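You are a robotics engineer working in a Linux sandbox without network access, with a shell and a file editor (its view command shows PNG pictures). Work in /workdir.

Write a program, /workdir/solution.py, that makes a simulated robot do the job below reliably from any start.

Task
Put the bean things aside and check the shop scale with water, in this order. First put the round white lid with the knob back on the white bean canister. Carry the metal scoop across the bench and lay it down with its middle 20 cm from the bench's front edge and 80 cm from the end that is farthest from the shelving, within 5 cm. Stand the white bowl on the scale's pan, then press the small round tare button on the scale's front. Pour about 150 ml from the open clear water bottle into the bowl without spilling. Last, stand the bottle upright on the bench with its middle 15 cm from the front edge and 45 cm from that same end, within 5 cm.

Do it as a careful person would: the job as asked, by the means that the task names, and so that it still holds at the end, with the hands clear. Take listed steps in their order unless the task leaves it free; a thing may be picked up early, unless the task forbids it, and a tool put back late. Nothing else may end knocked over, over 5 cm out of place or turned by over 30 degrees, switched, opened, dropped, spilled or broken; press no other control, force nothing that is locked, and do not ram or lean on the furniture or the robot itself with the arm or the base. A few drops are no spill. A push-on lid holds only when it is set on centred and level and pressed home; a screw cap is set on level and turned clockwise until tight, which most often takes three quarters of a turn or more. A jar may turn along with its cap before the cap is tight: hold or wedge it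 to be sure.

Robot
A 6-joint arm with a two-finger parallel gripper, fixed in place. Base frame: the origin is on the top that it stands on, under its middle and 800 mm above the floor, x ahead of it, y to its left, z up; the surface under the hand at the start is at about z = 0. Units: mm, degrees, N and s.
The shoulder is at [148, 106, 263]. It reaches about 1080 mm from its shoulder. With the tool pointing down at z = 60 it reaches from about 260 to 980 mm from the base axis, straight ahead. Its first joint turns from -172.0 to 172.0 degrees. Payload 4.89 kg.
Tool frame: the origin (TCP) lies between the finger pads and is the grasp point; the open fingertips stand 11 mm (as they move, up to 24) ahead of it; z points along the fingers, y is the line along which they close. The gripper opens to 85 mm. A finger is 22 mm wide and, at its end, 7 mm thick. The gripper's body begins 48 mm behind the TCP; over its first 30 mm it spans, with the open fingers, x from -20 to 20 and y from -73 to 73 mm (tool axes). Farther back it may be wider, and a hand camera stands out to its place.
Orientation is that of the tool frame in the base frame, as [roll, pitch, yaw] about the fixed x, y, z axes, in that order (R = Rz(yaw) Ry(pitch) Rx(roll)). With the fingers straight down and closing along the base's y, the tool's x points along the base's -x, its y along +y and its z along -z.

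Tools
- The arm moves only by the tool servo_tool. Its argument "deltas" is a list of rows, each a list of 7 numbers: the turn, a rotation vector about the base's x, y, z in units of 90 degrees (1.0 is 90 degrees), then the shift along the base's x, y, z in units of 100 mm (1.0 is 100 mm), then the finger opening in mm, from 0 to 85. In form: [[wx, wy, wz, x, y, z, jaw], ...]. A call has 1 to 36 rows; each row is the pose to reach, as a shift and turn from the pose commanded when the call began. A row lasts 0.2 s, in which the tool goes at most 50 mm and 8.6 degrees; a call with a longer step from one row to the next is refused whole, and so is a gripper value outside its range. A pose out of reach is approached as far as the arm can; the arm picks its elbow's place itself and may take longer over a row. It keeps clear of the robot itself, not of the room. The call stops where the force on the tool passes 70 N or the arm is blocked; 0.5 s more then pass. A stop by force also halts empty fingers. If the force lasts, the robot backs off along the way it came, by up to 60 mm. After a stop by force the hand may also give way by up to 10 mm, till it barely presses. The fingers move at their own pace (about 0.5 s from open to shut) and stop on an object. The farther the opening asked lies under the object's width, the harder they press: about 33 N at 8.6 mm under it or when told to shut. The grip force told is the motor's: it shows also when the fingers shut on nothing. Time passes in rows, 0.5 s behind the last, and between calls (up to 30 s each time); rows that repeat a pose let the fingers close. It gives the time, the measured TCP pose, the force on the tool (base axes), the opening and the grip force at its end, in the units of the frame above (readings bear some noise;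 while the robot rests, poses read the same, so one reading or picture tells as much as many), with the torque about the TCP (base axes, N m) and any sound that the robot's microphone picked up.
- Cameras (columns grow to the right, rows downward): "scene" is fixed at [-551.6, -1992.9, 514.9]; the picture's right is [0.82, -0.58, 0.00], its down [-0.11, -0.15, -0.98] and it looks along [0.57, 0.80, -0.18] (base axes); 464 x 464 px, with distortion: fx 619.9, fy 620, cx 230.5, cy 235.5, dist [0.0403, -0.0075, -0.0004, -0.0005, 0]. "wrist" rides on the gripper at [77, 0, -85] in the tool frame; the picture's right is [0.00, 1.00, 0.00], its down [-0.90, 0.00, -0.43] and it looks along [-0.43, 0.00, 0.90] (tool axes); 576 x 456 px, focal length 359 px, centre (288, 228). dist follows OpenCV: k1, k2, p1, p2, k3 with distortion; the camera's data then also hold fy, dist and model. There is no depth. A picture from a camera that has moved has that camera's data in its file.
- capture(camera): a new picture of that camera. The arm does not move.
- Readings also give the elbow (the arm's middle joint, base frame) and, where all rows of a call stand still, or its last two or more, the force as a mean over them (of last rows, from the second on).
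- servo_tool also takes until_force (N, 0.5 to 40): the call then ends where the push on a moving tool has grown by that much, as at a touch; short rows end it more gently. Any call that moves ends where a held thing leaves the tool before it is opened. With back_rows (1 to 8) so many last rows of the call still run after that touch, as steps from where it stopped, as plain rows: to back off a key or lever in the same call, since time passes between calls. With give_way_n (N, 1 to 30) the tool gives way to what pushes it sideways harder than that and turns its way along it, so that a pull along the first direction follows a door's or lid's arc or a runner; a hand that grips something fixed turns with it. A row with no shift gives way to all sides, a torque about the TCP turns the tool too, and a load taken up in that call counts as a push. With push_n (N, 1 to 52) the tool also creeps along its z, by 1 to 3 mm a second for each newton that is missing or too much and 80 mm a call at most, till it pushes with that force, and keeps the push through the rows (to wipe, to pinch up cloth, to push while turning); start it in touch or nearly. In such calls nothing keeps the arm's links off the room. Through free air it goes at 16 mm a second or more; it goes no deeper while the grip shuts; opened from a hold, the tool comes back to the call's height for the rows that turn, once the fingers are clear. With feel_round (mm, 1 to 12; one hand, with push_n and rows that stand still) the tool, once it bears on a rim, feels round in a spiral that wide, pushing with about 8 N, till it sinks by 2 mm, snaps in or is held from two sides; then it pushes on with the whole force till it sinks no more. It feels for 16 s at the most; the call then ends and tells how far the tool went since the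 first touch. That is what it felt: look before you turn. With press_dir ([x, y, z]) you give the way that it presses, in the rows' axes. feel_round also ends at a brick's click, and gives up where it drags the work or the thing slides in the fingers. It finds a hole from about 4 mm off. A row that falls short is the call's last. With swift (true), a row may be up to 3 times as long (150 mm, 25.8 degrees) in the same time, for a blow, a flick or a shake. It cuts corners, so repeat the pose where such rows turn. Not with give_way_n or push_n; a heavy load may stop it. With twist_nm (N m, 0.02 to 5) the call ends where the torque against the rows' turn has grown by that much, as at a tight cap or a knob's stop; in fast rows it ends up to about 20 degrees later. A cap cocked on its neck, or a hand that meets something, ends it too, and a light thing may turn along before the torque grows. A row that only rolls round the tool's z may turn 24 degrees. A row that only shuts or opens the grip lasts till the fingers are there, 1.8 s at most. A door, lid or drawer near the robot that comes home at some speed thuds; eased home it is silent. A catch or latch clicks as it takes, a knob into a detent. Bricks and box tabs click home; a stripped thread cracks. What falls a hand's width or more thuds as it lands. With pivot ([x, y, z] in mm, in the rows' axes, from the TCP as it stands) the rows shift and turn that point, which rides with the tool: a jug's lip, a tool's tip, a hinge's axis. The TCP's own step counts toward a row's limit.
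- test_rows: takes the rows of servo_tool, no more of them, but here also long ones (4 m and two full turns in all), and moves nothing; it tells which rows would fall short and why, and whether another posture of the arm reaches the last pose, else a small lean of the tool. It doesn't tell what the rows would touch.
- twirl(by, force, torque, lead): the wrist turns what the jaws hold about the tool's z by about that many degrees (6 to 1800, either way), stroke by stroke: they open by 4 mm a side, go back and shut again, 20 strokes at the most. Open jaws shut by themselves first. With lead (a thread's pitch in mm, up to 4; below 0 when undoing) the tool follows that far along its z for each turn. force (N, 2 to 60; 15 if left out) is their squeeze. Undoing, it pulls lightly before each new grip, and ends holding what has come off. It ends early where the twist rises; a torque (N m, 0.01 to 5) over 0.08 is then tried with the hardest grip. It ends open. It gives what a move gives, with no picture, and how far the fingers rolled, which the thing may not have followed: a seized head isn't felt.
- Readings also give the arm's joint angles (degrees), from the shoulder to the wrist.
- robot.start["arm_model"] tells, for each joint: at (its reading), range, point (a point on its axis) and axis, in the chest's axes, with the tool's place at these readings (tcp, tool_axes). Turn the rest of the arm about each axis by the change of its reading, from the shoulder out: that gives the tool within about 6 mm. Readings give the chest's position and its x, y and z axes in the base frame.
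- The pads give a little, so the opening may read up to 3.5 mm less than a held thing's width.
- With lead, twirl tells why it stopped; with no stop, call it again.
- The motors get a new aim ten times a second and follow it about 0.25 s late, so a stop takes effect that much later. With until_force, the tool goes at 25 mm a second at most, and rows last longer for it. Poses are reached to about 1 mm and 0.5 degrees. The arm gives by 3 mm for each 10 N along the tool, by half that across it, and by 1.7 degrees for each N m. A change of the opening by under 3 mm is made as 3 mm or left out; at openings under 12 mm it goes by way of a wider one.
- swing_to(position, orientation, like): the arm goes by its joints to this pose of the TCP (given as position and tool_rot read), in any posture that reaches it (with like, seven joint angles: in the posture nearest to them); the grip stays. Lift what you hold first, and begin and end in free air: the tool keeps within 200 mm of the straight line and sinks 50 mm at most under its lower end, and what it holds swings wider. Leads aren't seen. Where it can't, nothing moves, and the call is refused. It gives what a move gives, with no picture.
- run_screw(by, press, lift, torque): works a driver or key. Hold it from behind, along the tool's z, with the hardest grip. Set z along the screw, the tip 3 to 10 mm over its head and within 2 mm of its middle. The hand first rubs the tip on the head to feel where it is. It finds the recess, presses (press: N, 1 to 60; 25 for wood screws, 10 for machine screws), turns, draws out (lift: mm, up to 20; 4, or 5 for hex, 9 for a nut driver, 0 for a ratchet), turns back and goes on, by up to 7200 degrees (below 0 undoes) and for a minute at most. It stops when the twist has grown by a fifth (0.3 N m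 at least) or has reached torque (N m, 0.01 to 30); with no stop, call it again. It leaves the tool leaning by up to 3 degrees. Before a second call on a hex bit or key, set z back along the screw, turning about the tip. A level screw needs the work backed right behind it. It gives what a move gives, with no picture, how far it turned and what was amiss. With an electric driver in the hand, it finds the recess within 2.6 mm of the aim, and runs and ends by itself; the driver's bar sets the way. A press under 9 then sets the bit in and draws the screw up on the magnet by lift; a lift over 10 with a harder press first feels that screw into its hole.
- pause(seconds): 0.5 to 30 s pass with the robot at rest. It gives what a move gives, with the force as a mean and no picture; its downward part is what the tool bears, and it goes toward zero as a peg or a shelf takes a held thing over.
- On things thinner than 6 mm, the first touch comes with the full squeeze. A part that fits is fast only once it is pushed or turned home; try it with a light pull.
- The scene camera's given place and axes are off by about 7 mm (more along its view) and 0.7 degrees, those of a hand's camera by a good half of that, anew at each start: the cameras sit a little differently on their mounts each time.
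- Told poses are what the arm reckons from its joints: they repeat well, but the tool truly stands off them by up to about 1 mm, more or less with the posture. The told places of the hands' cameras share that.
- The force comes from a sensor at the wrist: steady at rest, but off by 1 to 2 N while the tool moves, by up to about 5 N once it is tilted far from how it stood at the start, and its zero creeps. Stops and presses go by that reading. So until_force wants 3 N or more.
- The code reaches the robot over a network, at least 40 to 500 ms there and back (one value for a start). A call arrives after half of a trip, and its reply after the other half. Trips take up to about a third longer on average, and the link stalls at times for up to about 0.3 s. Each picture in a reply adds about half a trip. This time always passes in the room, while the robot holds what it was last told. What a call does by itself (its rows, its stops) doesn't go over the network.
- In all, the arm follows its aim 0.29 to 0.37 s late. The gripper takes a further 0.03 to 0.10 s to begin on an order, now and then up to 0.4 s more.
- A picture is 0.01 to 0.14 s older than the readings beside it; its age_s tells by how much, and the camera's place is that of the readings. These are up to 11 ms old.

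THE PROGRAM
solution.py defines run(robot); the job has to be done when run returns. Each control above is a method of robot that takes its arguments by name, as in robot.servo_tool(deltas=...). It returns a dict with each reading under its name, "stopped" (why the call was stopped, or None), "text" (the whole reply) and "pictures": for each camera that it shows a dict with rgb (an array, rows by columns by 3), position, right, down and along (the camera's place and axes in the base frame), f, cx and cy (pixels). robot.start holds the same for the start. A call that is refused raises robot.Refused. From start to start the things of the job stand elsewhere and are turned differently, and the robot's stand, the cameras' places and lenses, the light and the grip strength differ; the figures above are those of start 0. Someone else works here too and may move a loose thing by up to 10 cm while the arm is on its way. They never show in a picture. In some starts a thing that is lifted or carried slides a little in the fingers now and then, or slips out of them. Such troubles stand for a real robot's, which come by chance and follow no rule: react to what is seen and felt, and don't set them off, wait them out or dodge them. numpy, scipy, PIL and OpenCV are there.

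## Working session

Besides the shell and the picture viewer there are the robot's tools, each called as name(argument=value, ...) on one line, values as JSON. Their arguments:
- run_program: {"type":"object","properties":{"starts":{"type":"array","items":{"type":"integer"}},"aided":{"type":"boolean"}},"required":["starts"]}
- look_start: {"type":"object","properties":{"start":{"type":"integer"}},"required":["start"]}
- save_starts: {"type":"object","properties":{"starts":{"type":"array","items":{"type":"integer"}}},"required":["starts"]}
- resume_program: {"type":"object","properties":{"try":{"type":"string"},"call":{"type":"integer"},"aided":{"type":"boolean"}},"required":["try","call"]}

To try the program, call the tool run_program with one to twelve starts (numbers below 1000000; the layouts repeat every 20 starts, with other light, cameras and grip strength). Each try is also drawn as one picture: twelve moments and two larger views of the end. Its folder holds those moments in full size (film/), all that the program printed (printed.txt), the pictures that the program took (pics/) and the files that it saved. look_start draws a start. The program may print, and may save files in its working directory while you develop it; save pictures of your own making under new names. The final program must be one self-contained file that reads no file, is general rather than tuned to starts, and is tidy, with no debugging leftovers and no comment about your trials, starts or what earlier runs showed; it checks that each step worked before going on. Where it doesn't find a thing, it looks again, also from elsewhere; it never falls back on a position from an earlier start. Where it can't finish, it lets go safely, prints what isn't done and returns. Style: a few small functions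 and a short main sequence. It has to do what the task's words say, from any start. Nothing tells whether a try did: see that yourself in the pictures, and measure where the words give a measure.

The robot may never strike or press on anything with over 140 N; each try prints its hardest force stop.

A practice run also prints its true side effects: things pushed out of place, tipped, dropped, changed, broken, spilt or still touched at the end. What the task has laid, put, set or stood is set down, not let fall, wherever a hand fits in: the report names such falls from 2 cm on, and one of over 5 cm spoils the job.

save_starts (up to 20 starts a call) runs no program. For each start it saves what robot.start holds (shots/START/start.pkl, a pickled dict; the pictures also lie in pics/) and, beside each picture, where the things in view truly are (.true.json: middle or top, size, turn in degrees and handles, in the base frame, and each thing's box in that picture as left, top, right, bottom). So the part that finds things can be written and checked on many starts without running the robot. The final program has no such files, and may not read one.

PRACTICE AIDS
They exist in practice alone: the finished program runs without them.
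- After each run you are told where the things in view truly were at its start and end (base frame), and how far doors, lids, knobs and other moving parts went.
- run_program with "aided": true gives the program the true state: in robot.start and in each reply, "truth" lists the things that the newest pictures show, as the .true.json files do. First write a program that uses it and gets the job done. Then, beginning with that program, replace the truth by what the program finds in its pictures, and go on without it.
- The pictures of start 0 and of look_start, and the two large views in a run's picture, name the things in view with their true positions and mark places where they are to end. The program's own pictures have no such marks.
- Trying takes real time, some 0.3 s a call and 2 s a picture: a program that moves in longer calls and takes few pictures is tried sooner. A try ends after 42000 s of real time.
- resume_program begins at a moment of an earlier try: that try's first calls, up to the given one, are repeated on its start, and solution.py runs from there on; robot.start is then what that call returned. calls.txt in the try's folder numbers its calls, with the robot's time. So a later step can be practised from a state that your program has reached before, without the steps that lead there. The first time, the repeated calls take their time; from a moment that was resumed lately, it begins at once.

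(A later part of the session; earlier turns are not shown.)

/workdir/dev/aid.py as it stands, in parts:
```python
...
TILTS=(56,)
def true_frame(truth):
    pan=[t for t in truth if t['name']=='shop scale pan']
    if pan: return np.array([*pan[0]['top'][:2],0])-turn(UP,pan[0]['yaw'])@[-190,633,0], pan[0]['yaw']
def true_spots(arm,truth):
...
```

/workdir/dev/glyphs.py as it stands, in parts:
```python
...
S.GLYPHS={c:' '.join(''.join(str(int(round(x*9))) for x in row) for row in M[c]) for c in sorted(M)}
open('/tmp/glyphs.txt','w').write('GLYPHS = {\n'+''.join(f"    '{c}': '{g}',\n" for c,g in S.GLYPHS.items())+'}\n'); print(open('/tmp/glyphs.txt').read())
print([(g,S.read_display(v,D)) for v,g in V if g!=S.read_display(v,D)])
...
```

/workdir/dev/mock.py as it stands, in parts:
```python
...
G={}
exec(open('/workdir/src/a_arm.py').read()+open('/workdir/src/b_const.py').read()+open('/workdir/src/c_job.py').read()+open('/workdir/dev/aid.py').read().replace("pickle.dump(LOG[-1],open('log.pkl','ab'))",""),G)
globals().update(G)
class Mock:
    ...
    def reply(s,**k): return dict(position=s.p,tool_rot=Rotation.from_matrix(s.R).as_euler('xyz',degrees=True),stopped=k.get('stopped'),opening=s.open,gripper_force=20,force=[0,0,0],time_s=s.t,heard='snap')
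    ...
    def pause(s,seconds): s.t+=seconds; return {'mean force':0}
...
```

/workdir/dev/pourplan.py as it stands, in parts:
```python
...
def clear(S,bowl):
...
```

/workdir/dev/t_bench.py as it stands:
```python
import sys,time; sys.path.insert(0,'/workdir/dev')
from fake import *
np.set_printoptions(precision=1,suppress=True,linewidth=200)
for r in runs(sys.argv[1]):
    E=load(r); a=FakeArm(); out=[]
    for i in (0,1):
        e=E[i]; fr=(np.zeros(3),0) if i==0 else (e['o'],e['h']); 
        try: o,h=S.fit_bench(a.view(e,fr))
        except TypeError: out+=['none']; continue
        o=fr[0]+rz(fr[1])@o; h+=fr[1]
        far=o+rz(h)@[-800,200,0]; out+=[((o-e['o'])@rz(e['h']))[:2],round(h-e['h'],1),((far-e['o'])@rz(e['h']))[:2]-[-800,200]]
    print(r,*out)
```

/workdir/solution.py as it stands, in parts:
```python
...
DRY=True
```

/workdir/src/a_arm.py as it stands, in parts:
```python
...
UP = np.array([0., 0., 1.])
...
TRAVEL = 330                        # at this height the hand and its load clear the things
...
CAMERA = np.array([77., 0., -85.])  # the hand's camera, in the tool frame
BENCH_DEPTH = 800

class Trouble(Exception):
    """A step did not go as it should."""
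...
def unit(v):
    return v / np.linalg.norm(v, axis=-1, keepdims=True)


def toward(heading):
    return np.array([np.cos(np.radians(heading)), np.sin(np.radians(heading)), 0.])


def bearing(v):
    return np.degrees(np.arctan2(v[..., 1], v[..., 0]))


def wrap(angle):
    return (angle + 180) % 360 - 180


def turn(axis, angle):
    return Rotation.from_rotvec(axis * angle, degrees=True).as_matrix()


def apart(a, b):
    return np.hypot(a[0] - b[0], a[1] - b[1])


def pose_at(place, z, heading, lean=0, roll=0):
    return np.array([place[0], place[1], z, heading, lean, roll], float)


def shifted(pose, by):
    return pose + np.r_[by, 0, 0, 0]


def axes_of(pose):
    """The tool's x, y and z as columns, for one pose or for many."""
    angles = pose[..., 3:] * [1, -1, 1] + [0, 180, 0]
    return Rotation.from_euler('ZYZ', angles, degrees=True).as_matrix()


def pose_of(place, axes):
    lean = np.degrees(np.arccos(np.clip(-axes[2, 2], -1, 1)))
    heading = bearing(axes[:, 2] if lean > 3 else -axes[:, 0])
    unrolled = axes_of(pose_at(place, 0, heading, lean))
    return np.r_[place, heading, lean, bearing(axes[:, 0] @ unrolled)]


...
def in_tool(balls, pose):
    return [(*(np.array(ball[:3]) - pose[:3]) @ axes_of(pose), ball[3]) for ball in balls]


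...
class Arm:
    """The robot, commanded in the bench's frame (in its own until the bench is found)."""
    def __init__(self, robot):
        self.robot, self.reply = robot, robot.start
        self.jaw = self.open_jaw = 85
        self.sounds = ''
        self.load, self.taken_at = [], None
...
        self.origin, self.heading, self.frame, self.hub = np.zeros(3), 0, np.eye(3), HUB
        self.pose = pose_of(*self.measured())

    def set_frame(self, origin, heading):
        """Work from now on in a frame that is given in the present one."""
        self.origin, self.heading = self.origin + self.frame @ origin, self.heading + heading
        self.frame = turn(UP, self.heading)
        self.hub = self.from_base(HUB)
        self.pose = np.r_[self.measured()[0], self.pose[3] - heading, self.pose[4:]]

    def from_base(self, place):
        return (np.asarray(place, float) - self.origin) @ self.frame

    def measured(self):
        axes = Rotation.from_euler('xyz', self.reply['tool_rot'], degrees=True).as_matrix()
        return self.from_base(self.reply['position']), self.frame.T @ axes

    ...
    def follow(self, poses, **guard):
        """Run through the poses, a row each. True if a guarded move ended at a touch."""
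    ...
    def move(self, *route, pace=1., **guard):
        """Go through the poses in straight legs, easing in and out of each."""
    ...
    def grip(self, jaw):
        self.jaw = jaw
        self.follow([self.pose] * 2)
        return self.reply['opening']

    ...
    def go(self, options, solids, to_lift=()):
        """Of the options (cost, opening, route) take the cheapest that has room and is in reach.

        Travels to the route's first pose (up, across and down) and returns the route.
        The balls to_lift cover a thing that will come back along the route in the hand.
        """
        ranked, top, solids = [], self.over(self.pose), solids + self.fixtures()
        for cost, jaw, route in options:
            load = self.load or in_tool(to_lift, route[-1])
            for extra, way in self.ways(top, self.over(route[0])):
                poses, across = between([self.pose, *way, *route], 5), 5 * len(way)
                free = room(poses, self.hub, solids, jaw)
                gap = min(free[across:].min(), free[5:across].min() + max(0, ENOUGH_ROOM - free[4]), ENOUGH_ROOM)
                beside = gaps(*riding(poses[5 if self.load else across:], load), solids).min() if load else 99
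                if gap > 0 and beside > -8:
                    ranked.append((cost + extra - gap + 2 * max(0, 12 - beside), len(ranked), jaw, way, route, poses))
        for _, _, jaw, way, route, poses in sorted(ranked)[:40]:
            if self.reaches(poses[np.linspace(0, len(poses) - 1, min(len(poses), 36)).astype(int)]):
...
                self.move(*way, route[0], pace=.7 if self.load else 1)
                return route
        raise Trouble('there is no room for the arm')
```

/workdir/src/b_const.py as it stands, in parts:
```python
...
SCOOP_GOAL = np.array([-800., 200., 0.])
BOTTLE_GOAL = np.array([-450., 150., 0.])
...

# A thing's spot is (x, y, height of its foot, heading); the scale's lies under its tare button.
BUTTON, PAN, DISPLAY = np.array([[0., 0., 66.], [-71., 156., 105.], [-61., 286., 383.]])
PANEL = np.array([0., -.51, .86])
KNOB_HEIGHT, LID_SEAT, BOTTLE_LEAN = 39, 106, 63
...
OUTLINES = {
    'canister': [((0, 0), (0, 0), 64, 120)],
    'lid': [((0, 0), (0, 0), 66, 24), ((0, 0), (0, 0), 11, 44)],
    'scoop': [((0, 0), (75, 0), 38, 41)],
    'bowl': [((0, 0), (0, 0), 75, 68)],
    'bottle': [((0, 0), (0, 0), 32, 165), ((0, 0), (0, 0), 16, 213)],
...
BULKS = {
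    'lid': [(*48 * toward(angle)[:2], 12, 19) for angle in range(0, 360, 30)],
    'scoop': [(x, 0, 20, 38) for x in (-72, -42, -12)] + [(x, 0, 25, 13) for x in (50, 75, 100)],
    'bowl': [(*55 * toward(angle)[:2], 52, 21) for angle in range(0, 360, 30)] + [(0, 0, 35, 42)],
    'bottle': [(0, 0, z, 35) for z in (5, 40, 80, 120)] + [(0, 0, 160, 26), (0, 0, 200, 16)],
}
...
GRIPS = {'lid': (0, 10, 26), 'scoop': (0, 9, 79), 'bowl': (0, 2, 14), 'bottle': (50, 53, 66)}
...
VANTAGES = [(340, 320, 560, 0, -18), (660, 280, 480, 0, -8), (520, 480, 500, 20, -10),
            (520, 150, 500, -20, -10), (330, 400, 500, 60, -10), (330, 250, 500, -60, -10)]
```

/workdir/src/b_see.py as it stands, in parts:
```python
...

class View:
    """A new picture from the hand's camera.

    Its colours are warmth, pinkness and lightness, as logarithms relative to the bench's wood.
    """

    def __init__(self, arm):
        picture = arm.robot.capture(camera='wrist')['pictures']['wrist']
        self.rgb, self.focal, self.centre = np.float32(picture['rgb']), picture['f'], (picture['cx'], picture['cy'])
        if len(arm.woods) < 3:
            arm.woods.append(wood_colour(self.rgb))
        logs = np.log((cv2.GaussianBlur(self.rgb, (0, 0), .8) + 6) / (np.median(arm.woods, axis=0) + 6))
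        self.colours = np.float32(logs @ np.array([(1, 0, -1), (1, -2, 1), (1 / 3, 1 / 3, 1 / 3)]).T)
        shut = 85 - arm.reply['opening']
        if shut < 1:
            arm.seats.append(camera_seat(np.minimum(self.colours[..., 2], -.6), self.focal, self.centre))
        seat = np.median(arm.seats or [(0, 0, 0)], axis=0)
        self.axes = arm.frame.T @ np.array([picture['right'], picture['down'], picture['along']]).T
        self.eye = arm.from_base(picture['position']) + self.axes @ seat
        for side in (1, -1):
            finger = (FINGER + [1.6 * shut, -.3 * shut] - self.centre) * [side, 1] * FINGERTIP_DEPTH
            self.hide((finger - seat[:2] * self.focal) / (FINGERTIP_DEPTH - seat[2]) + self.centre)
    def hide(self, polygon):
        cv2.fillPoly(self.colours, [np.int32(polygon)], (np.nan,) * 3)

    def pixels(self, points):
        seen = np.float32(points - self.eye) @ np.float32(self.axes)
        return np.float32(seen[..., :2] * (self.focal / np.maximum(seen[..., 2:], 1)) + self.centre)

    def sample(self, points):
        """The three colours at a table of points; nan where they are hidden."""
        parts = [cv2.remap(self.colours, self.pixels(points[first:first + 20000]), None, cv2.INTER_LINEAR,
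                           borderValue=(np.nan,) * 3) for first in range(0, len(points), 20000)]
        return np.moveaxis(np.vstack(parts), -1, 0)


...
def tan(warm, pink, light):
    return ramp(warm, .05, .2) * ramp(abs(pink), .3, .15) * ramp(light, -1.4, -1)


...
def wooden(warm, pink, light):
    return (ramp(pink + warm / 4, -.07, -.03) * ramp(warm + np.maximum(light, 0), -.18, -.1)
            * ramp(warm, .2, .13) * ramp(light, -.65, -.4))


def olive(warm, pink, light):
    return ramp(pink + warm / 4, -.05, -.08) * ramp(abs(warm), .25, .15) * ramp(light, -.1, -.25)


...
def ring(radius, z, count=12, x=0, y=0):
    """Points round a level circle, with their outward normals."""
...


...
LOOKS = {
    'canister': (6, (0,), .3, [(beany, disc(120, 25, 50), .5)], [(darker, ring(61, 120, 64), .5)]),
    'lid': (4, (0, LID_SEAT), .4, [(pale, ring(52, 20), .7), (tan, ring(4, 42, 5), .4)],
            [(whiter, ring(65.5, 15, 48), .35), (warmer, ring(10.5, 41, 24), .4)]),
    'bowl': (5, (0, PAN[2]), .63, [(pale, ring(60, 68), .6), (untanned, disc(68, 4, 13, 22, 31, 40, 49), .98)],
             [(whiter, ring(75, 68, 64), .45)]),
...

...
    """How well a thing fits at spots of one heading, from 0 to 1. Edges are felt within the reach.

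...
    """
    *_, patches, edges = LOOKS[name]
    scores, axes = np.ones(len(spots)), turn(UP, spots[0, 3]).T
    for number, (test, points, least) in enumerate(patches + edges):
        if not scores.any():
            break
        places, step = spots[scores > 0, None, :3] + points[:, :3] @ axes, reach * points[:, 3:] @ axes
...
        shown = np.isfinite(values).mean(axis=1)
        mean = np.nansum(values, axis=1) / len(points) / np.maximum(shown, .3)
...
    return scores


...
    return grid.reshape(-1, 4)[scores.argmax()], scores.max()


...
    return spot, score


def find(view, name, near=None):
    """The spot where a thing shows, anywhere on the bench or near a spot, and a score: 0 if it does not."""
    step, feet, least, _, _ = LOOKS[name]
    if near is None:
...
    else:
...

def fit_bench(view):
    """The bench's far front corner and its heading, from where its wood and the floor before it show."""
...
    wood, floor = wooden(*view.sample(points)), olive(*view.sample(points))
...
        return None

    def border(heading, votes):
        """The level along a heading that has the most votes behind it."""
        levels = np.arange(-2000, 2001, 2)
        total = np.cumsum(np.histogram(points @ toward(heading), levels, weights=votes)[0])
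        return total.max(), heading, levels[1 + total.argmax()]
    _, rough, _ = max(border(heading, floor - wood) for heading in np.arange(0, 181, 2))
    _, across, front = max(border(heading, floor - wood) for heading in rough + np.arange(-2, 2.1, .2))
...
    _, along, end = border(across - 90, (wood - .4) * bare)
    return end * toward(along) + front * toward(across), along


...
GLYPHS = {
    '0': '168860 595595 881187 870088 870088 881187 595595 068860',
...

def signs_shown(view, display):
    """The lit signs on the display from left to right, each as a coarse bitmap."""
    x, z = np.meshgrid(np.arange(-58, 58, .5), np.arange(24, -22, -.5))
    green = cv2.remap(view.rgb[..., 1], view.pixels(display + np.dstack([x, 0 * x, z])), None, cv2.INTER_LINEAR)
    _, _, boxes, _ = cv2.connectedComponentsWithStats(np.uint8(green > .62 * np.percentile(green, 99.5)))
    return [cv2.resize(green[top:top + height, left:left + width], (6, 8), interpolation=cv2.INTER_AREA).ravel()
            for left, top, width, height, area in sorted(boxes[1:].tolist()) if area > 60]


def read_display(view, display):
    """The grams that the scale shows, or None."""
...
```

```bash
cd /workdir
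python3 - <<'E'
s=open('src/b_see.py').read()
s=s.replace("ring(60, 120, 64)","ring(61, 120, 64)")
a=s.index("def rate"); b=s.index("def fit_bench")
s=s[:a]+'''def rate(view, name, spots, reach, strict):
    """How well a thing fits at spots of one heading, from 0 to 1. Edges are felt within the reach.

    If strict, each patch and edge has to show and to pass; else those that are hidden don't count.
    """
    *_, patches, edges = LOOKS[name]
    scores, axes = np.ones(len(spots)), turn(UP, spots[0, 3]).T
    for number, (test, points, least) in enumerate(patches + edges):
        if not scores.any():
            break
        places, step = spots[scores > 0, None, :3] + points[:, :3] @ axes, reach * points[:, 3:] @ axes
        is_patch = number < len(patches)
        values = test(*view.sample(places)) if is_patch else test(lambda by: view.sample(places + by * step))
        shown = np.isfinite(values).mean(axis=1)
        mean = np.nansum(values, axis=1) / len(points) / np.maximum(shown, .3)
        scores[scores > 0] *= (mean * (mean > least) * (.8 + .2 * shown) if strict
                               else np.where(shown < .3, .6, np.maximum(mean, 0)))
    return scores


def best_fit(view, name, spot, spans, reach, strict):
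    """The best of the spots that lie so far in x, y, z and heading from a given one, and its score."""
    grid = spot + np.stack(np.meshgrid(*spans, indexing='ij'), axis=-1).swapaxes(0, 3)
    scores = np.array([rate(view, name, spots.reshape(-1, 4), reach, strict) for spots in grid])
    return grid.reshape(-1, 4)[scores.argmax()], scores.max()


def refine(view, name, spot, rises=(0,)):
    """The spot within a centimetre of a given one where a thing fits best, and its score."""
    for fine, reach in ((np.arange(-4, 5) * 2, 2.2), (np.arange(-4, 5) / 2, 1.5)):
        spans = fine, fine, np.multiply(rises, fine[-1] / 8), fine if name == 'scoop' else [0]
        spot, score = best_fit(view, name, spot, spans, reach, False)
    return spot, score


def find(view, name, near=None):
    """The spot where a thing shows, anywhere on the bench or near a spot, and a score: 0 if it does not."""
    step, feet, least, _, _ = LOOKS[name]
    if near is None:
        near, spans = np.zeros(4), (np.arange(-1300, 0, step), np.arange(0, BENCH_DEPTH, step), feet)
    else:
        spans = np.arange(-120, 121, step), np.arange(-120, 121, step), [0]
    headings = np.arange(0, 360, 10) if name == 'scoop' else [0]
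    spot, score = best_fit(view, name, near, (*spans, headings), .6 * step + .6, True)
    return (refine(view, name, spot)[0], score) if score > least else (None, 0)


'''+s[b:]
s=s.replace('''    span = np.arange(-900, 900, 6)
    points = np.stack(np.meshgrid(span + view.eye[0], span + view.eye[1], [0]), axis=-1)[:, :, 0]
''','''    points = (view.eye + np.random.default_rng(0).uniform(-900, 900, (600, 600, 3))) * (1, 1, 0)
    points = points[np.isfinite(view.sample(points)[0])][:, None]
''').replace('''(np.nan_to_num(test(*view.sample(points))) for test in (wooden, olive))
    if min(wood.sum(), floor.sum()) < 900:
        raise Trouble('the front edge cannot be seen')''','''wooden(*view.sample(points)), olive(*view.sample(points))
    if not (wood.sum() > 6000 and floor.sum() > 2000):
        return None''').replace("bare = np.isfinite(view.sample(points)[0]) & (abs(points @ toward(across) - front - 180) < 160)","bare = abs(points @ toward(across) - front - 180) < 160")
s=s.replace("def signs_shown",open('/tmp/glyphs.txt').read().replace("GLYPHS = {","# The display's signs as 8 rows of 6 levels of light.\nGLYPHS = {")+"\n\ndef signs_shown")
open('src/b_see.py','w').write(s)

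s=open('src/a_arm.py').read()
s=s.replace("        self.load, self.taken_at = [], None\n","        self.load, self.taken_at = [], None\n        self.woods, self.seats = [], []     # what the pictures so far tell about the hand's camera\n")
s=s.replace("                self.jaw = self.jaw if self.load else jaw\n","                if not self.load:\n                    self.jaw = self.open_jaw = jaw\n")
open('src/a_arm.py','w').write(s)
s=open('src/b_const.py').read()
s=s.replace("NUDGES = ((0, 0), (20, 0), (-20, 0), (0, 20), (0, -20))\n","""NUDGES = np.array([(0, 0), (1, 0), (-1, 0), (0, 1), (0, -1)])
WANTED, CLOSE_ENOUGH = 150, 12      # grams of water
FLOW = 22                           # grams that one more degree of tilt lets out of the bottle, at most
FIRST_TILT, FIRST_YIELD = 82, 70    # a tilt that lets out about half of what is wanted, or less
""")
open('src/b_const.py','w').write(s)
E
cat > src/c_job.py <<'E'


# ---------------------------------------------------------------- knowing where things are

def solids(things, *but):
    """What the arm has to keep clear of."""
    return [(spot[:2] + offset, spot[3], halves, radius, spot[2] + top)
            for name, spot in things.items() if name not in but for offset, halves, radius, top in OUTLINES[name]]


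def visit(arm, things, vantage):
    ahead, y, z, heading, lean = vantage
    arm.go([(more / 5, 85, [pose_at((arm.hub[0] + ahead + more, y), z, heading, lean)])
            for more in (0, 40, 80, 120)], solids(things))


def survey(arm, things, *needed):
    """Look over the bench; from further places while a needed thing, or one in the arm's way, is missing."""
    wanted, seen = {'bottle', *needed, *(set(OUTLINES) - set(things))}, {}
    for count, vantage in enumerate(VANTAGES):
        if count >= 2 and wanted <= set(seen):
            break
        visit(arm, things, vantage)
        view = View(arm)
        for name in OUTLINES:
            spot, score = find(view, name)
            if score > seen.get(name, 0):
                things[name], seen[name] = spot, score
    for name in set(needed) - set(seen):
        raise Trouble(f'the {name} cannot be seen')


def inspect(arm, things, name):
    """Look straight at a thing from above and return its spot."""
    for _ in range(3):
        if name not in things:
            survey(arm, things, name)
        spot = things[name]
        top, heading = spot[2] + OUTLINES[name][-1][-1], arm.facing(spot)
        z = max(TRAVEL, top + 160)
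        back = {lean: toward(heading) * (z - top) * np.tan(np.radians(lean)) for lean in (0, -12, -24, 15, 30, 40)}
        arm.go([(abs(lean) / 2, 85, [pose_at(spot[:3] - back[lean], z, heading, lean)]) for lean in back], solids(things))
        found, score = find(View(arm), name, spot)
        if not score:
            survey(arm, things, name)
            continue
        things[name] = found
        if apart(found, spot) < 30:
            return found
    raise Trouble(f'the {name} is not where it seemed to be')


def check_place(arm, name, spot):
    """Make sure that a thing is still where the hand is going, as far as the camera sees it."""
    found, score = refine(View(arm), name, spot)
    if score < LOOKS[name][2] / 3:
        raise Trouble(f'the {name} is no longer where it was')


# ---------------------------------------------------------------- taking and setting down

def take(arm, things, name, grasps):
    """Grip a thing and lift it. Returns where it stood and the pose it was gripped in."""
    spot = inspect(arm, things, name)
    bulk = [(*spot[:3] + turn(UP, spot[3]) @ ball[:3], ball[3]) for ball in BULKS[name]]
    above, near, hold = arm.go(grasps(arm, spot), solids(things, name), bulk)
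    for pose in (near, hold):
        check_place(arm, name, spot)
        if arm.move(pose, until_force=7):
            raise Trouble(f'the hand touched something on its way to the {name}')
    check_place(arm, name, spot)
    arm.grip(GRIPS[name][0])
    check_hold(arm, name)
    arm.load, arm.taken_at = in_tool(bulk, hold), hold
    arm.move(shifted(hold, 15 * UP), pace=.2)
    check_hold(arm, name)
    arm.move(above, arm.over(above), pace=.6)
    check_hold(arm, name)
    return spot, hold


def check_hold(arm, name):
    _, least, most = GRIPS[name]
    if not least < arm.reply['opening'] < most or arm.reply['gripper_force'] < 3:
        raise Trouble(f'the {name} is not in the fingers')


def lower(arm, pose):
    """Lower the load from just over a pose until it rests."""
    if not arm.move(shifted(pose, -15 * UP), pace=.2, until_force=4):
        raise Trouble('nothing was felt under the load')


def let_go(arm):
    """Open the fingers and draw the hand away."""
    arm.grip(arm.open_jaw)
    arm.load = []
    if arm.pose[2] < TRAVEL:
        away = shifted(arm.pose, -45 * axes_of(arm.pose)[:, 2] * (arm.pose[4] > 45) + 15 * UP)
        arm.move(away, shifted(away, 45 * UP), arm.over(shifted(away, 45 * UP)), pace=.7)


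def placings(arm, spot, hold, goal, leeway=0):
    """Ways to set down at a goal the thing that was gripped at a spot, turned as it suits."""
    for heading in arm.facing(goal) + hold[5] + np.arange(-150, 151, 15):
        for nudge in np.unique(leeway * NUDGES, axis=0):
            place = goal + np.r_[nudge, 0] + turn(UP, heading - hold[3]) @ (hold[:3] - spot[:3])
            cost = abs(heading - hold[5] - arm.facing(goal)) / 20 + np.hypot(*nudge) / 2
            yield cost, arm.open_jaw, [np.r_[place + rise * UP, heading, hold[4:]] for rise in (40, 0)]


def carry(arm, things, name, spot, hold, goal, leeway=0):
    """Set the held thing down at a goal and check that it is there."""
    others = solids(things, name, 'scale' if goal[2] > 0 else None)
    _, pose = arm.go(placings(arm, spot, hold, goal, leeway), others)
    lower(arm, pose)
    let_go(arm)
    things[name] = np.r_[goal, spot[3] + pose[3] - hold[3]]
    if apart(inspect(arm, things, name), goal) > 35 or things[name][2] != goal[2]:
        raise Trouble(f'the {name} is not at its place')


# ---------------------------------------------------------------- the lid, the scoop and the bowl

def lid_grasps(arm, spot):
    for swing in range(-90, 91, 15):
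        for lean in (0, -12):
            hold = pose_at(spot, spot[2] + KNOB_HEIGHT, arm.facing(spot) + swing, lean)
            hold[:3] -= 12 * axes_of(hold)[:, 2]
            yield abs(swing) / 20 + abs(lean) / 2, 50, [shifted(hold, 70 * UP), shifted(hold, 30 * UP), hold]


def aim_lid(arm, things, spot, hold):
    """Bring the held lid to where one picture shows it and the canister. Returns the pose that seats it."""
    goal = np.r_[things['canister'][:2], LID_SEAT]
    options = [(cost, jaw, [np.r_[goal + 14 * UP - axes_of(pose) @ (55, 0, 240), pose[3:]], over, pose])
               for cost, jaw, (over, pose) in placings(arm, spot, hold, goal)]
    look, _, pose = arm.go(options, solids(things, 'lid', 'canister'))
    view = View(arm)
    lid, _ = refine(view, 'lid', np.r_[goal + look[:3] - pose[:3], 0], rises=(-6, -3, 0, 3))
    view.hide(view.pixels(lid[:3] + ring(70, 15, 24)[:, :3]))
    canister, score = find(view, 'canister', things['canister'])
    if not score:
        raise Trouble('the canister is no longer where it was')
    things['canister'] = canister
    return np.r_[look[:2] + canister[:2] - lid[:2], pose[2:]]


def press_lid(arm, pose):
    """Set the lid on and press it, gently while it still rides on the rim. True if it snapped home."""
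    arm.sounds = ''
    arm.move(shifted(pose, 30 * UP), pace=.6)
    lower(arm, pose)
    for _ in range(12):
        place, _ = arm.measured()
        if 'snap' in arm.sounds or arm.reply['force'][2] > (16 if place[2] > pose[2] + 8 else 45):
            break
        arm.move(shifted(arm.pose, -2.5 * UP))
    return 'snap' in arm.sounds


def close_canister(arm, things):
    if 'snap' not in arm.sounds:
        survey(arm, things, 'lid')
        if 'canister' not in things or not things['lid'][2]:
            inspect(arm, things, 'canister')
        pose = aim_lid(arm, things, *take(arm, things, 'lid', lid_grasps))
        for nudge in 3.5 * NUDGES:
            if press_lid(arm, shifted(pose, np.r_[nudge, 0])):
                break
            arm.move(shifted(arm.pose, 20 * UP), pace=.5)
        else:
            raise Trouble('the lid does not go home')
        let_go(arm)
        things['lid'] = np.r_[things['canister'][:2], LID_SEAT, 0]
    if inspect(arm, things, 'lid')[2] != LID_SEAT:
        arm.sounds = ''
        raise Trouble('the lid is not on the canister')


def scoop_grasps(arm, spot):
    """By the handle, or across the body where the handle is hard to reach."""
    facing = arm.facing(spot)
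    for along, jaw, cost in ((45, 45, 0), (-35, 85, 8)):
        for line in facing + wrap(spot[3] - facing + np.array([0, 180])):
            headings = (line, facing - 20, facing, facing + 20)
            for heading, lean in [(line, 0)] + [(heading, lean) for heading in headings for lean in (10, 20, 30, 40)]:
                hold = pose_at(spot[:3] + along * toward(spot[3]), 32, heading, lean)
                hold[5] = heading - line + wrap(bearing(-toward(line) @ axes_of(hold)) - heading + line)
                _, across, back = -axes_of(hold).T
                if jaw * abs(across[2]) < 16:
                    yield (cost + lean / 3 + jaw * abs(across[2]) / 2 + abs(line - facing) / 30, jaw,
                           [shifted(hold, 90 * back), shifted(hold, 40 * back), hold])


def move_scoop(arm, things):
    survey(arm, things, 'scoop')
    spot, hold = take(arm, things, 'scoop', scoop_grasps)
    carry(arm, things, 'scoop', spot, hold, SCOOP_GOAL, leeway=20)


def bowl_grasps(arm, spot):
    """By the rim, with the fingers along the wall."""
    for heading in arm.facing(spot) + np.arange(-180, 181, 15):
        for roll in (-90, 90):
            hold = pose_at(spot[:3] - 73 * toward(heading), spot[2] + 68, heading, 18, roll)
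            back = -axes_of(hold)[:, 2]
            yield (abs(heading - arm.facing(spot)) / 30 + abs(heading - roll - arm.facing(spot)) / 30, 40,
                   [shifted(hold, 40 * back + 50 * UP), shifted(hold, 40 * back), shifted(hold, 4 * back)])


def place_bowl(arm, things):
    survey(arm, things, 'bowl')
    pan = inspect(arm, things, 'scale')[:3] + PAN
    spot, hold = take(arm, things, 'bowl', bowl_grasps)
    carry(arm, things, 'bowl', spot, hold, pan)


# ---------------------------------------------------------------- the scale and the water

def read_scale(arm, things, lean=BOTTLE_LEAN):
    """Go to where the hand's camera sees the display beside whatever is held, and read it."""
    display = things['scale'][:3] + DISPLAY
    for distance, aside in ((330, 27), (290, 27), (370, 30)):
        options = []
        for sight in (65, 55, 45):
            pose = pose_at(display, 0, sight - aside, lean)
            camera = display - distance * toward(sight)
            options.append((abs(sight - 65) / 3, 85, [np.r_[camera - axes_of(pose) @ CAMERA, pose[3:]]]))
        arm.go(options, solids(things, 'bottle' if arm.load else None))
        grams = read_display(View(arm), display)
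        if grams is not None:
            return grams
    raise Trouble('the display cannot be read')


def presses(arm, button):
    """Ways to push the button in with the edge of the shut fingertips."""
    for heading in arm.facing(button) + np.arange(-10, 41, 10):
        for lean in (30, 40, 50):
            pose = pose_at(button, 0, heading, lean)
            along = axes_of(pose)[:, 2]
            pose[5] = wrap(2 * bearing(np.cross(along, PANEL) @ axes_of(pose))) / 2
            pose[:3] = button - 24 * along + 7 * unit(PANEL - PANEL @ along * along)
            yield (60 * (1 + PANEL @ along), 0,
                   [shifted(pose, 60 * PANEL - 40 * along), shifted(pose, 15 * PANEL), shifted(pose, -10 * PANEL)])


def tare(arm, things):
    button = inspect(arm, things, 'scale')[:3] + BUTTON
    start, near, pressed = arm.go(presses(arm, button), solids(things, 'scale'))
    arm.move(near)
    arm.sounds = ''
    for force in (3, 6):
        if 'click' not in arm.sounds:
            arm.move(pressed, pace=.15, until_force=force)
    arm.move(near, start)
    if read_scale(arm, things) != 0:
        raise Trouble('the scale does not show zero')


def bottle_grasps(arm, spot):
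    """From the side, round the label."""
    for swing in range(-135, 136, 15):
        for lean, short in ((BOTTLE_LEAN, 6), (55, 10)):
            heading = arm.facing(spot) + swing
            hold = pose_at(spot[:3] - short * toward(heading), 98, heading, lean)
            near = shifted(hold, -45 * toward(heading))
            yield abs(swing) / 20 + BOTTLE_LEAN - lean, 85, [shifted(near, 195 * UP), near, hold]


def pouring(bowl, spot, hold, direction, askew):
    """The tool's pose as a function of the bottle's tilt, with the lip kept over the bowl."""
    upright = axes_of(pose_at(bowl, 0, direction - askew, hold[4]))
    lip = 12 * toward(direction) + turn(UP, direction - askew - hold[3]) @ (spot[:3] + 212 * UP - hold[:3])

    def at(tilt):
        back = np.interp(tilt, (0, 50), (130, 20))
        rise = np.interp(tilt, (0, 50, 60, 75, 85, 95), (245, 163, 145, 122, 108, 100))
        tip = turn(toward(direction + 90), tilt)
        return pose_of(bowl[:3] + rise * UP - back * toward(direction) - tip @ lip, tip @ upright)
    return at


def pour_once(arm, things, spot, hold, tilt):
    """Tip the bottle slowly to a tilt, let it run out to that level, and tip it back."""
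    ways = {(direction, askew): pouring(things['bowl'], spot, hold, direction, askew)
            for direction in (95, 85, 75, 65) for askew in (70, 60, 80)}
    options = [(abs(direction - 95) / 3 + abs(askew - 70) / 3, 64, [at(t) for t in (40, 60, 78, 95)])
               for (direction, askew), at in ways.items()]
    route = arm.go(options, solids(things, 'bottle', 'bowl'))
    at = next(at for at, (_, _, option) in zip(ways.values(), options) if option is route)
    tilts = np.r_[np.linspace(40, tilt - 12, 12)[1:], np.linspace(tilt - 12, tilt, 16)[1:]]
    try:
        arm.follow([at(t) for t in tilts])
        arm.robot.pause(seconds=8)
    finally:
        reached = min(tilts, key=lambda t: abs(at(t) - arm.pose).sum())
        arm.follow([at(t) for t in np.linspace(reached, 40, 13)[1:]])
    check_hold(arm, 'bottle')


def pour(arm, things):
    """Pour in portions, each sized by what the scale shows, and stand the bottle down."""
    survey(arm, things, 'bottle')
    if inspect(arm, things, 'bowl')[2] != PAN[2]:
        raise Trouble('the bowl is not on the pan')
    grams = read_scale(arm, things)
    spot, hold = take(arm, things, 'bottle', bottle_grasps)
    tilt = FIRST_TILT + max(grams - FIRST_YIELD, 0) / FLOW
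    while grams < WANTED - CLOSE_ENOUGH:
        if tilt > 100:
            raise Trouble('no more water comes')
        pour_once(arm, things, spot, hold, tilt)
        grams = read_scale(arm, things, hold[4])
        tilt += min(WANTED - grams, 100) / FLOW
    carry(arm, things, 'bottle', spot, hold, BOTTLE_GOAL, leeway=20)
    print(f'The scale shows {grams} g.')


# ---------------------------------------------------------------- the job

def find_bench(arm, things):
    """Pan until the bench's front edge shows, then look along it for the far corner."""
    facing, out = arm.facing(arm.pose), min(apart(arm.pose, arm.hub), 420)
    for heading in facing + np.array([0, -30, -60, 30]):
        if arm.origin.any():
            break
        place = arm.hub + out * toward(heading)
        if arm.pose[2] < 550:
            arm.move(pose_at(place, max(arm.pose[2], TRAVEL), arm.pose[3]))
        arm.move(pose_at(place, 560, heading, -8))
        arm.set_frame(*fit_bench(View(arm)) or (np.zeros(3), 0))
    if not arm.origin.any():
        raise Trouble('the front edge cannot be seen')
    for ahead, y in ((660, 240), (700, 180), (740, 120)):
        visit(arm, things, (ahead, y, 480, 0, -8))
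        fit = fit_bench(View(arm))
        if fit:
            return arm.set_frame(*fit)
    raise Trouble('the far corner cannot be seen')


def recover(arm):
    """Put back what is still held, open the hand and raise it."""
    try:
        if arm.load and arm.grip(arm.jaw) > arm.jaw + 2:
            arm.go([(0, 0, [shifted(arm.taken_at, 40 * UP)])], [])
            lower(arm, arm.taken_at)
        let_go(arm)
    except (Trouble, arm.robot.Refused) as trouble:
        print(f'While clearing the hand: {trouble}.')


STEPS = [(find_bench, 'finding the bench'), (close_canister, 'putting the lid on the canister'),
         (move_scoop, 'carrying the scoop across'), (place_bowl, 'standing the bowl on the scale'),
         (tare, 'taring the scale'), (pour, 'pouring the water and standing the bottle down')]


def run(robot):
    arm, things = Arm(robot), {}
    for number, (step, title) in enumerate(STEPS):
        for _ in range(6):
            try:
                step(arm, things)
                break
            except (Trouble, robot.Refused) as trouble:
                print(f'While {title}: {trouble}.')
                recover(arm)
        else:
            print('Not done:', '; '.join(title for _, title in STEPS[number:]))
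            return
E
sed -i 's/^BENCH_DEPTH = 800/CAMERA = np.array([77., 0., -85.])  # the hand'"'"'s camera, in the tool frame\nBENCH_DEPTH = 800/' src/a_arm.py
cat > dev/spy.py <<'E'

# ---- practice shim: logs pictures and truth, changes nothing
import pickle, sys, time
_View=View
class View(_View):
    def __init__(s,arm):
        got={}; real=arm.robot
        class R:
            def capture(_,camera): got.update(real.capture(camera=camera)); return got
        arm.robot=R()
        try: _View.__init__(s,arm)
        finally: arm.robot=real
        f=sys._getframe(1); tag=[]; name=f.f_locals.get('name','') if f.f_code.co_name in ('inspect','check_place') else ''
        while f.f_code.co_name!='run': tag.append(f.f_code.co_name); f=f.f_back
        p=got['pictures']['wrist']
        pickle.dump(dict(tag=('glance:'+name+'<' if name else '')+'<'.join(tag),truth=got.get('truth',[]),pose=arm.pose.copy(),origin=arm.origin,heading=arm.heading,jaw=arm.reply['opening'],time=arm.reply['time_s'],real=time.time(),spot=sys._getframe(1).f_locals.get('spot'),meta={k:v for k,v in p.items() if k!='rgb'},png=cv2.imencode('.png',p['rgb'])[1].tobytes()),open('log.pkl','ab'))
_refine=refine
def refine(view,name,spot,**k):
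    r=_refine(view,name,spot,**k); c=sys._getframe(1).f_code.co_name
    if c=='check_place': print(f'{name[:3]}{r[1]:.2f}/{apart(r[0],spot):.0f}',end=' ')
    if c=='aim_lid': print('inhand',np.round(r[0]-spot,1)[:3],round(r[1],2),end=' ')
    return r
_lower=lower
def lower(arm,pose):
    _lower(arm,pose); print('touch',round(arm.measured()[0][2]-pose[2],1))
_read=read_scale
def read_scale(arm,*a):
    g=_read(arm,*a); print(g,'g',end=' '); return 150 if DRY and arm.load else g
_pour=pour_once
def pour_once(arm,things,spot,hold,tilt):
    print('tilt',round(tilt,1),end=' '); _pour(arm,things,spot,hold,56 if DRY else tilt)
E
cat > build.sh <<'E'
#!/bin/bash
cd /workdir
cat src/a_arm.py src/b_const.py src/b_see.py src/c_job.py > solution.py
if [ "$1" = spy ]; then (cat dev/spy.py; echo DRY=False) >> solution.py; fi
if [ "$1" = dry ]; then (cat dev/spy.py; echo DRY=True) >> solution.py; fi
python3 -c "import solution"
E
./build.sh dry; sed -i 's/except S.Trouble/except TypeError/' dev/t_bench.py; python3 dev/t_bench.py '01[567]*'; cat dev/mock.py
```

```text
015_start101 none none
015_start108 [ 1.5 -8.2] -0.4 [ 3.  -2.6] [ 2. -4.] -0.2 [ 2.7 -1.2]
016_start101 none [-6.  2.] 0.0 [-6.  2.]
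016_start108 [-30.  -4.] 0.0 [-30.  -4.] [-0. -4.] -0.2 [ 0.7 -1.2]
016_start110 none [-0. -2.] -0.6 [2.1 6.4]
017_start201 none [-2.  4.] 0.4 [-3.4 -1.6]
017_start202 [-3.3 -4. ] 0.0 [-3.3 -4. ] [0. 0.] 0.4 [-1.4 -5.6]
017_start203 none [-2. -6.] -0.2 [-1.3 -3.2]
017_start204 [-83.5  -0.4] 0.4 [-84.9  -6. ] [2. 0.] 0.6 [-0.1 -8.4]
017_start207 none [  5.9 -10.1] -0.8 [8.7 1.1]
017_start214 [-5.3 -2.7] -0.2 [-4.6  0.1] [-4.  0.] -0.2 [-3.3  2.8]
import sys,time; sys.path.insert(0,'/workdir/dev')
import viz
G={}
exec(open('/workdir/src/a_arm.py').read()+open('/workdir/src/b_const.py').read()+open('/workdir/src/c_job.py').read()+open('/workdir/dev/aid.py').read().replace("pickle.dump(LOG[-1],open('log.pkl','ab'))",""),G)
globals().update(G)
class Mock:
    class Refused(Exception): pass
    def __init__(s,k):
        s.start=dict(viz.start(k)); s.p=np.array(s.start['position']); s.R=Rotation.from_euler('xyz',s.start['tool_rot'],degrees=True).as_matrix(); s.t=0; s.calls=0
        th,R,o,yaw=viz.layout(k); th.setdefault('lid132',dict(name='lid',centre=list(o+R@[-57,103,22]),size=[132,132,44],foot_top_z=[0,44])); th['stamp']=dict(name='stamp',centre=list(o+R@[320,-77,39]))
        s.th={t['name'] if n!='lid132' else 'L':dict(t) for n,t in th.items()}; s.open=85; s.held=None
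    def reply(s,**k): return dict(position=s.p,tool_rot=Rotation.from_matrix(s.R).as_euler('xyz',degrees=True),stopped=k.get('stopped'),opening=s.open,gripper_force=20,force=[0,0,0],time_s=s.t,heard='snap')
    def servo_tool(s,deltas,until_force=None):
        d=np.array(deltas); s.calls+=1; assert len(d)<=36
        Rs=Rotation.from_rotvec(np.vstack([[0,0,0],d[:,:3]])*90,degrees=True); st=np.degrees((Rs[1:]*Rs[:-1].inv()).magnitude()).max(); sp=np.linalg.norm(np.diff(np.vstack([[0,0,0],d[:,3:6]]),axis=0),axis=1).max()*100
        assert st<8.6 and sp<50,(st,sp)
        s.p=s.p+100*d[-1,3:6]; s.R=Rs[-1].as_matrix()@s.R; s.t+=.2*len(d)+.5; jaw=d[-1,6]
        if jaw<s.open-1 and len(d)==2 and s.held is None and s.p[2]<120:
            n=min(('L','flour scoop','cereal bowl','water bottle'),key=lambda n:abs(apart(s.th[n]['centre'],s.p)-{'cereal bowl':73,'flour scoop':45}.get(n,0))); s.held=n; s.open={'L':21,'flour scoop':18,'cereal bowl':5,'water bottle':57}[n]
            s.rel=[(np.array(x)-s.p)@s.R for x in [s.th[n]['centre']]+s.th[n].get('handles',[])]
        elif s.held is None or jaw>s.open: s.held=None; s.open=jaw
        if s.held:
            t=s.th[s.held]; t['centre'],*t['handles']=[s.p+s.R@x for x in s.rel]; t['foot_top_z']=[t['centre'][2]-t['size'][2]/2]
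        return s.reply(stopped='touch' if until_force and until_force<5 else None)
    def test_rows(s,deltas): assert len(deltas)<=36; return {}
    def pause(s,seconds): s.t+=seconds; return {'mean force':0}
    def capture(s,camera): return dict(truth=list(s.th.values()),pictures={camera:dict(rgb=np.zeros((2,2,3),np.uint8))})
if __name__=='__main__':
  for k in map(int,sys.argv[1:]):
    G['STATE'].update(truth=[],known={}); G['LOG'].clear(); out=[]; G['print']=lambda *a: out.append(' '.join(map(str,a))) if not str(a[0]).startswith(('  weight','  before','  button','  lid','   moved')) else 0
    t=time.time(); m=Mock(k); G['run'](m); print(k,' | '.join(out).replace('held','').replace('touch -12.0',''),'T',round(m.t),m.calls,len(G['LOG']),round(time.time()-t,1))
```

```bash
cd /workdir && python3 - <<'E'
s=open('src/c_job.py').read()
s=s.replace("        arm.move(shifted(arm.pose, -2.5 * UP))\n","        arm.move(np.r_[place - 2.5 * UP, pose[3:]])\n").replace("arm.move(shifted(arm.pose, 20 * UP), pace=.5)","arm.move(shifted(arm.pose, 25 * UP), pace=.5)")
s=s.replace("    found, score = refine(View(arm), name, spot)\n    if score <","    _, score = refine(View(arm), name, spot)\n    if score <")
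open('src/c_job.py','w').write(s)
a=open('dev/aid.py').read()
open('dev/shim.py','w').write(a[a.index("def true_frame"):a.index("class View")]+'''
class View:
    def __init__(s,arm): s.arm=arm; s.truth=arm.robot.capture('wrist')['truth']; s.spots=true_spots(arm,s.truth)
    def hide(s,p): pass
    def pixels(s,p): pass
def find(view,name,near=None): return view.spots[name][:4],1
def refine(view,name,spot,**k): return spot,1
def fit_bench(view):
    o,h=true_frame(view.truth); return view.arm.from_base(o),h-view.arm.heading
def read_display(view,place): return 150 if view.arm.load else 0
_take=take
def take(arm,things,name,grasps):
    r=_take(arm,things,name,grasps); print(name[:3],arm.open_jaw,*np.round(r[1][3:5]).astype(int)); return r
''')
s=open('dev/mock.py').read()
a=s.index("exec(open"); b=s.index("globals().update")
s=s[:a]+"exec(''.join(open('/workdir/'+f).read() for f in ('src/a_arm.py','src/b_const.py','src/b_see.py','src/c_job.py','dev/shim.py')),G)\n"+s[b:]
s=s.replace("G['STATE'].update(truth=[],known={}); G['LOG'].clear(); ","").replace("len(G['LOG']),","").replace("heard='snap'","heard='snap click'").replace("and s.held is None and s.p[2]<120","and s.held is None and s.p[2]<120 and jaw in (0,50)").replace("elif s.held is None or jaw>s.open:","elif s.held is None or jaw>s.open:")
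open('dev/mock.py','w').write(s)
E
python3 dev/mock.py 0 1 2 3 4 5 6 7 8 9 > /tmp/o1 2>&1 & python3 dev/mock.py 10 11 12 13 14 15 16 17 18 19 > /tmp/o2 2>&1; wait; cat /tmp/o1 /tmp/o2 | cut -c1-220; ./build.sh dry
```

```text
0 While putting the lid on the canister: the lid is not on the canister. | While putting the lid on the canister: the lid is not on the canister. | While putting the lid on the canister: the lid is not on the canister. |
1 While putting the lid on the canister: the lid is not on the canister. | While putting the lid on the canister: the lid is not on the canister. | While putting the lid on the canister: the lid is not on the canister. |
2 While putting the lid on the canister: the lid is not on the canister. | While putting the lid on the canister: the lid is not on the canister. | While putting the lid on the canister: the lid is not on the canister. |
3 While putting the lid on the canister: the lid is not on the canister. | While putting the lid on the canister: the lid is not on the canister. | While putting the lid on the canister: the lid is not on the canister. |
4 While putting the lid on the canister: the lid is not on the canister. | While putting the lid on the canister: the lid is not on the canister. | While putting the lid on the canister: the lid is not on the canister. |
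5 While putting the lid on the canister: the lid is not on the canister. | While putting the lid on the canister: the lid is not on the canister. | While putting the lid on the canister: the lid is not on the canister. |
6 While putting the lid on the canister: the lid is not on the canister. | While putting the lid on the canister: the lid is not on the canister. | While putting the lid on the canister: the lid is not on the canister. |
7 While putting the lid on the canister: the lid is not on the canister. | While putting the lid on the canister: the lid is not on the canister. | While putting the lid on the canister: the lid is not on the canister. |
8 While putting the lid on the canister: the lid is not on the canister. | While putting the lid on the canister: the lid is not on the canister. | While putting the lid on the canister: the lid is not on the canister. |
9 While putting the lid on the canister: the lid is not on the canister. | While putting the lid on the canister: the lid is not on the canister. | While putting the lid on the canister: the lid is not on the canister. |
10 While putting the lid on the canister: the lid is not on the canister. | While putting the lid on the canister: the lid is not on the canister. | While putting the lid on the canister: the lid is not on the canister. 
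11 While putting the lid on the canister: the lid is not on the canister. | While putting the lid on the canister: the lid is not on the canister. | While putting the lid on the canister: the lid is not on the canister. 
12 While putting the lid on the canister: the lid is not on the canister. | While putting the lid on the canister: the lid is not on the canister. | While putting the lid on the canister: the lid is not on the canister. 
13 While putting the lid on the canister: the lid is not on the canister. | While putting the lid on the canister: the lid is not on the canister. | While putting the lid on the canister: the lid is not on the canister. 
14 While putting the lid on the canister: the lid is not on the canister. | While putting the lid on the canister: the lid is not on the canister. | While putting the lid on the canister: the lid is not on the canister. 
15 While putting the lid on the canister: the lid is not on the canister. | While putting the lid on the canister: the lid is not on the canister. | While putting the lid on the canister: the lid is not on the canister. 
16 While putting the lid on the canister: the lid is not on the canister. | While putting the lid on the canister: the lid is not on the canister. | While putting the lid on the canister: the lid is not on the canister. 
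17 While putting the lid on the canister: the lid is not on the canister. | While putting the lid on the canister: the lid is not on the canister. | While putting the lid on the canister: the lid is not on the canister. 
18 While putting the lid on the canister: the lid is not on the canister. | While putting the lid on the canister: the lid is not on the canister. | While putting the lid on the canister: the lid is not on the canister. 
19 While putting the lid on the canister: the lid is not on the canister. | While putting the lid on the canister: the lid is not on the canister. | While putting the lid on the canister: the lid is not on the canister. 
```

```bash
cd /workdir && sed -i "s/heard='snap click'/heard='snap click' if k.get('stopped') else ''/" dev/mock.py
python3 dev/mock.py 0 1 2 3 4 5 6 7 8 9 > /tmp/o1 2>&1 & python3 dev/mock.py 10 11 12 13 14 15 16 17 18 19 > /tmp/o2 2>&1; wait; cat /tmp/o1 /tmp/o2 | sed 's/ | The scale shows 150 g.//' | cut -c1-150
```

```text
0 lid 50 14 -12 | sco 45 -34 0 | bow 40 80 18 | bot 85 -26 63 T 205 75 2.2
1 lid 50 14 -12 | sco 85 17 20 | bow 40 81 18 | bot 85 -164 63 T 230 78 2.1
2 lid 50 23 0 | sco 45 -48 0 | bow 40 102 18 | bot 85 -56 63 T 207 74 2.2
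3 lid 50 32 0 | sco 45 18 0 | bow 40 75 18 | bot 85 28 63 T 204 74 2.2
4 lid 50 32 0 | sco 45 1 0 | bow 40 120 18 | bot 85 -51 63 T 205 75 2.2
5 lid 50 14 -12 | sco 45 -31 10 | bow 40 -53 18 | bot 85 64 63 T 209 74 2.3
6 lid 50 14 -12 | sco 85 -62 30 | bow 40 82 18 | bot 85 -62 63 T 215 76 2.2
7 lid 50 32 0 | sco 45 50 10 | bow 40 -45 18 | bot 85 -115 63 T 222 77 2.1
8 lid 50 32 0 | sco 45 -64 0 | bow 40 120 18 | bot 85 -58 55 T 205 74 2.1
9 lid 50 14 -12 | sco 85 -45 20 | bow 40 66 18 | bot 85 -31 63 T 210 76 2.2
10 lid 50 13 -12 | sco 45 -91 0 | bow 40 81 18 | bot 85 72 63 T 210 75 2.1
11 lid 50 32 0 | sco 45 13 0 | bow 40 90 18 | bot 85 -71 63 T 207 74 2.1
12 lid 50 24 0 | sco 45 13 0 | bow 40 72 18 | bot 85 68 63 T 204 73 2.2
13 lid 50 37 -12 | sco 85 -46 20 | bow 40 -45 18 | bot 85 -26 63 T 216 76 2.2
14 lid 50 8 0 | sco 45 36 0 | bow 40 -81 18 | bot 85 61 63 T 207 73 2.1
15 lid 50 8 0 | sco 45 -1 10 | bow 40 85 18 | bot 85 -49 63 T 210 75 2.2
16 lid 50 14 -12 | sco 45 -22 0 | bow 40 82 18 | bot 85 85 63 T 205 74 2.2
17 lid 50 23 0 | sco 45 40 10 | bow 40 57 18 | bot 85 60 63 T 211 74 2.1
18 lid 50 23 0 | sco 45 -24 10 | bow 40 -65 18 | bot 85 79 63 T 209 74 2.2
19 lid 50 23 0 | sco 45 -52 0 | bow 40 86 18 | bot 85 -57 63 T 206 74 2.2
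```

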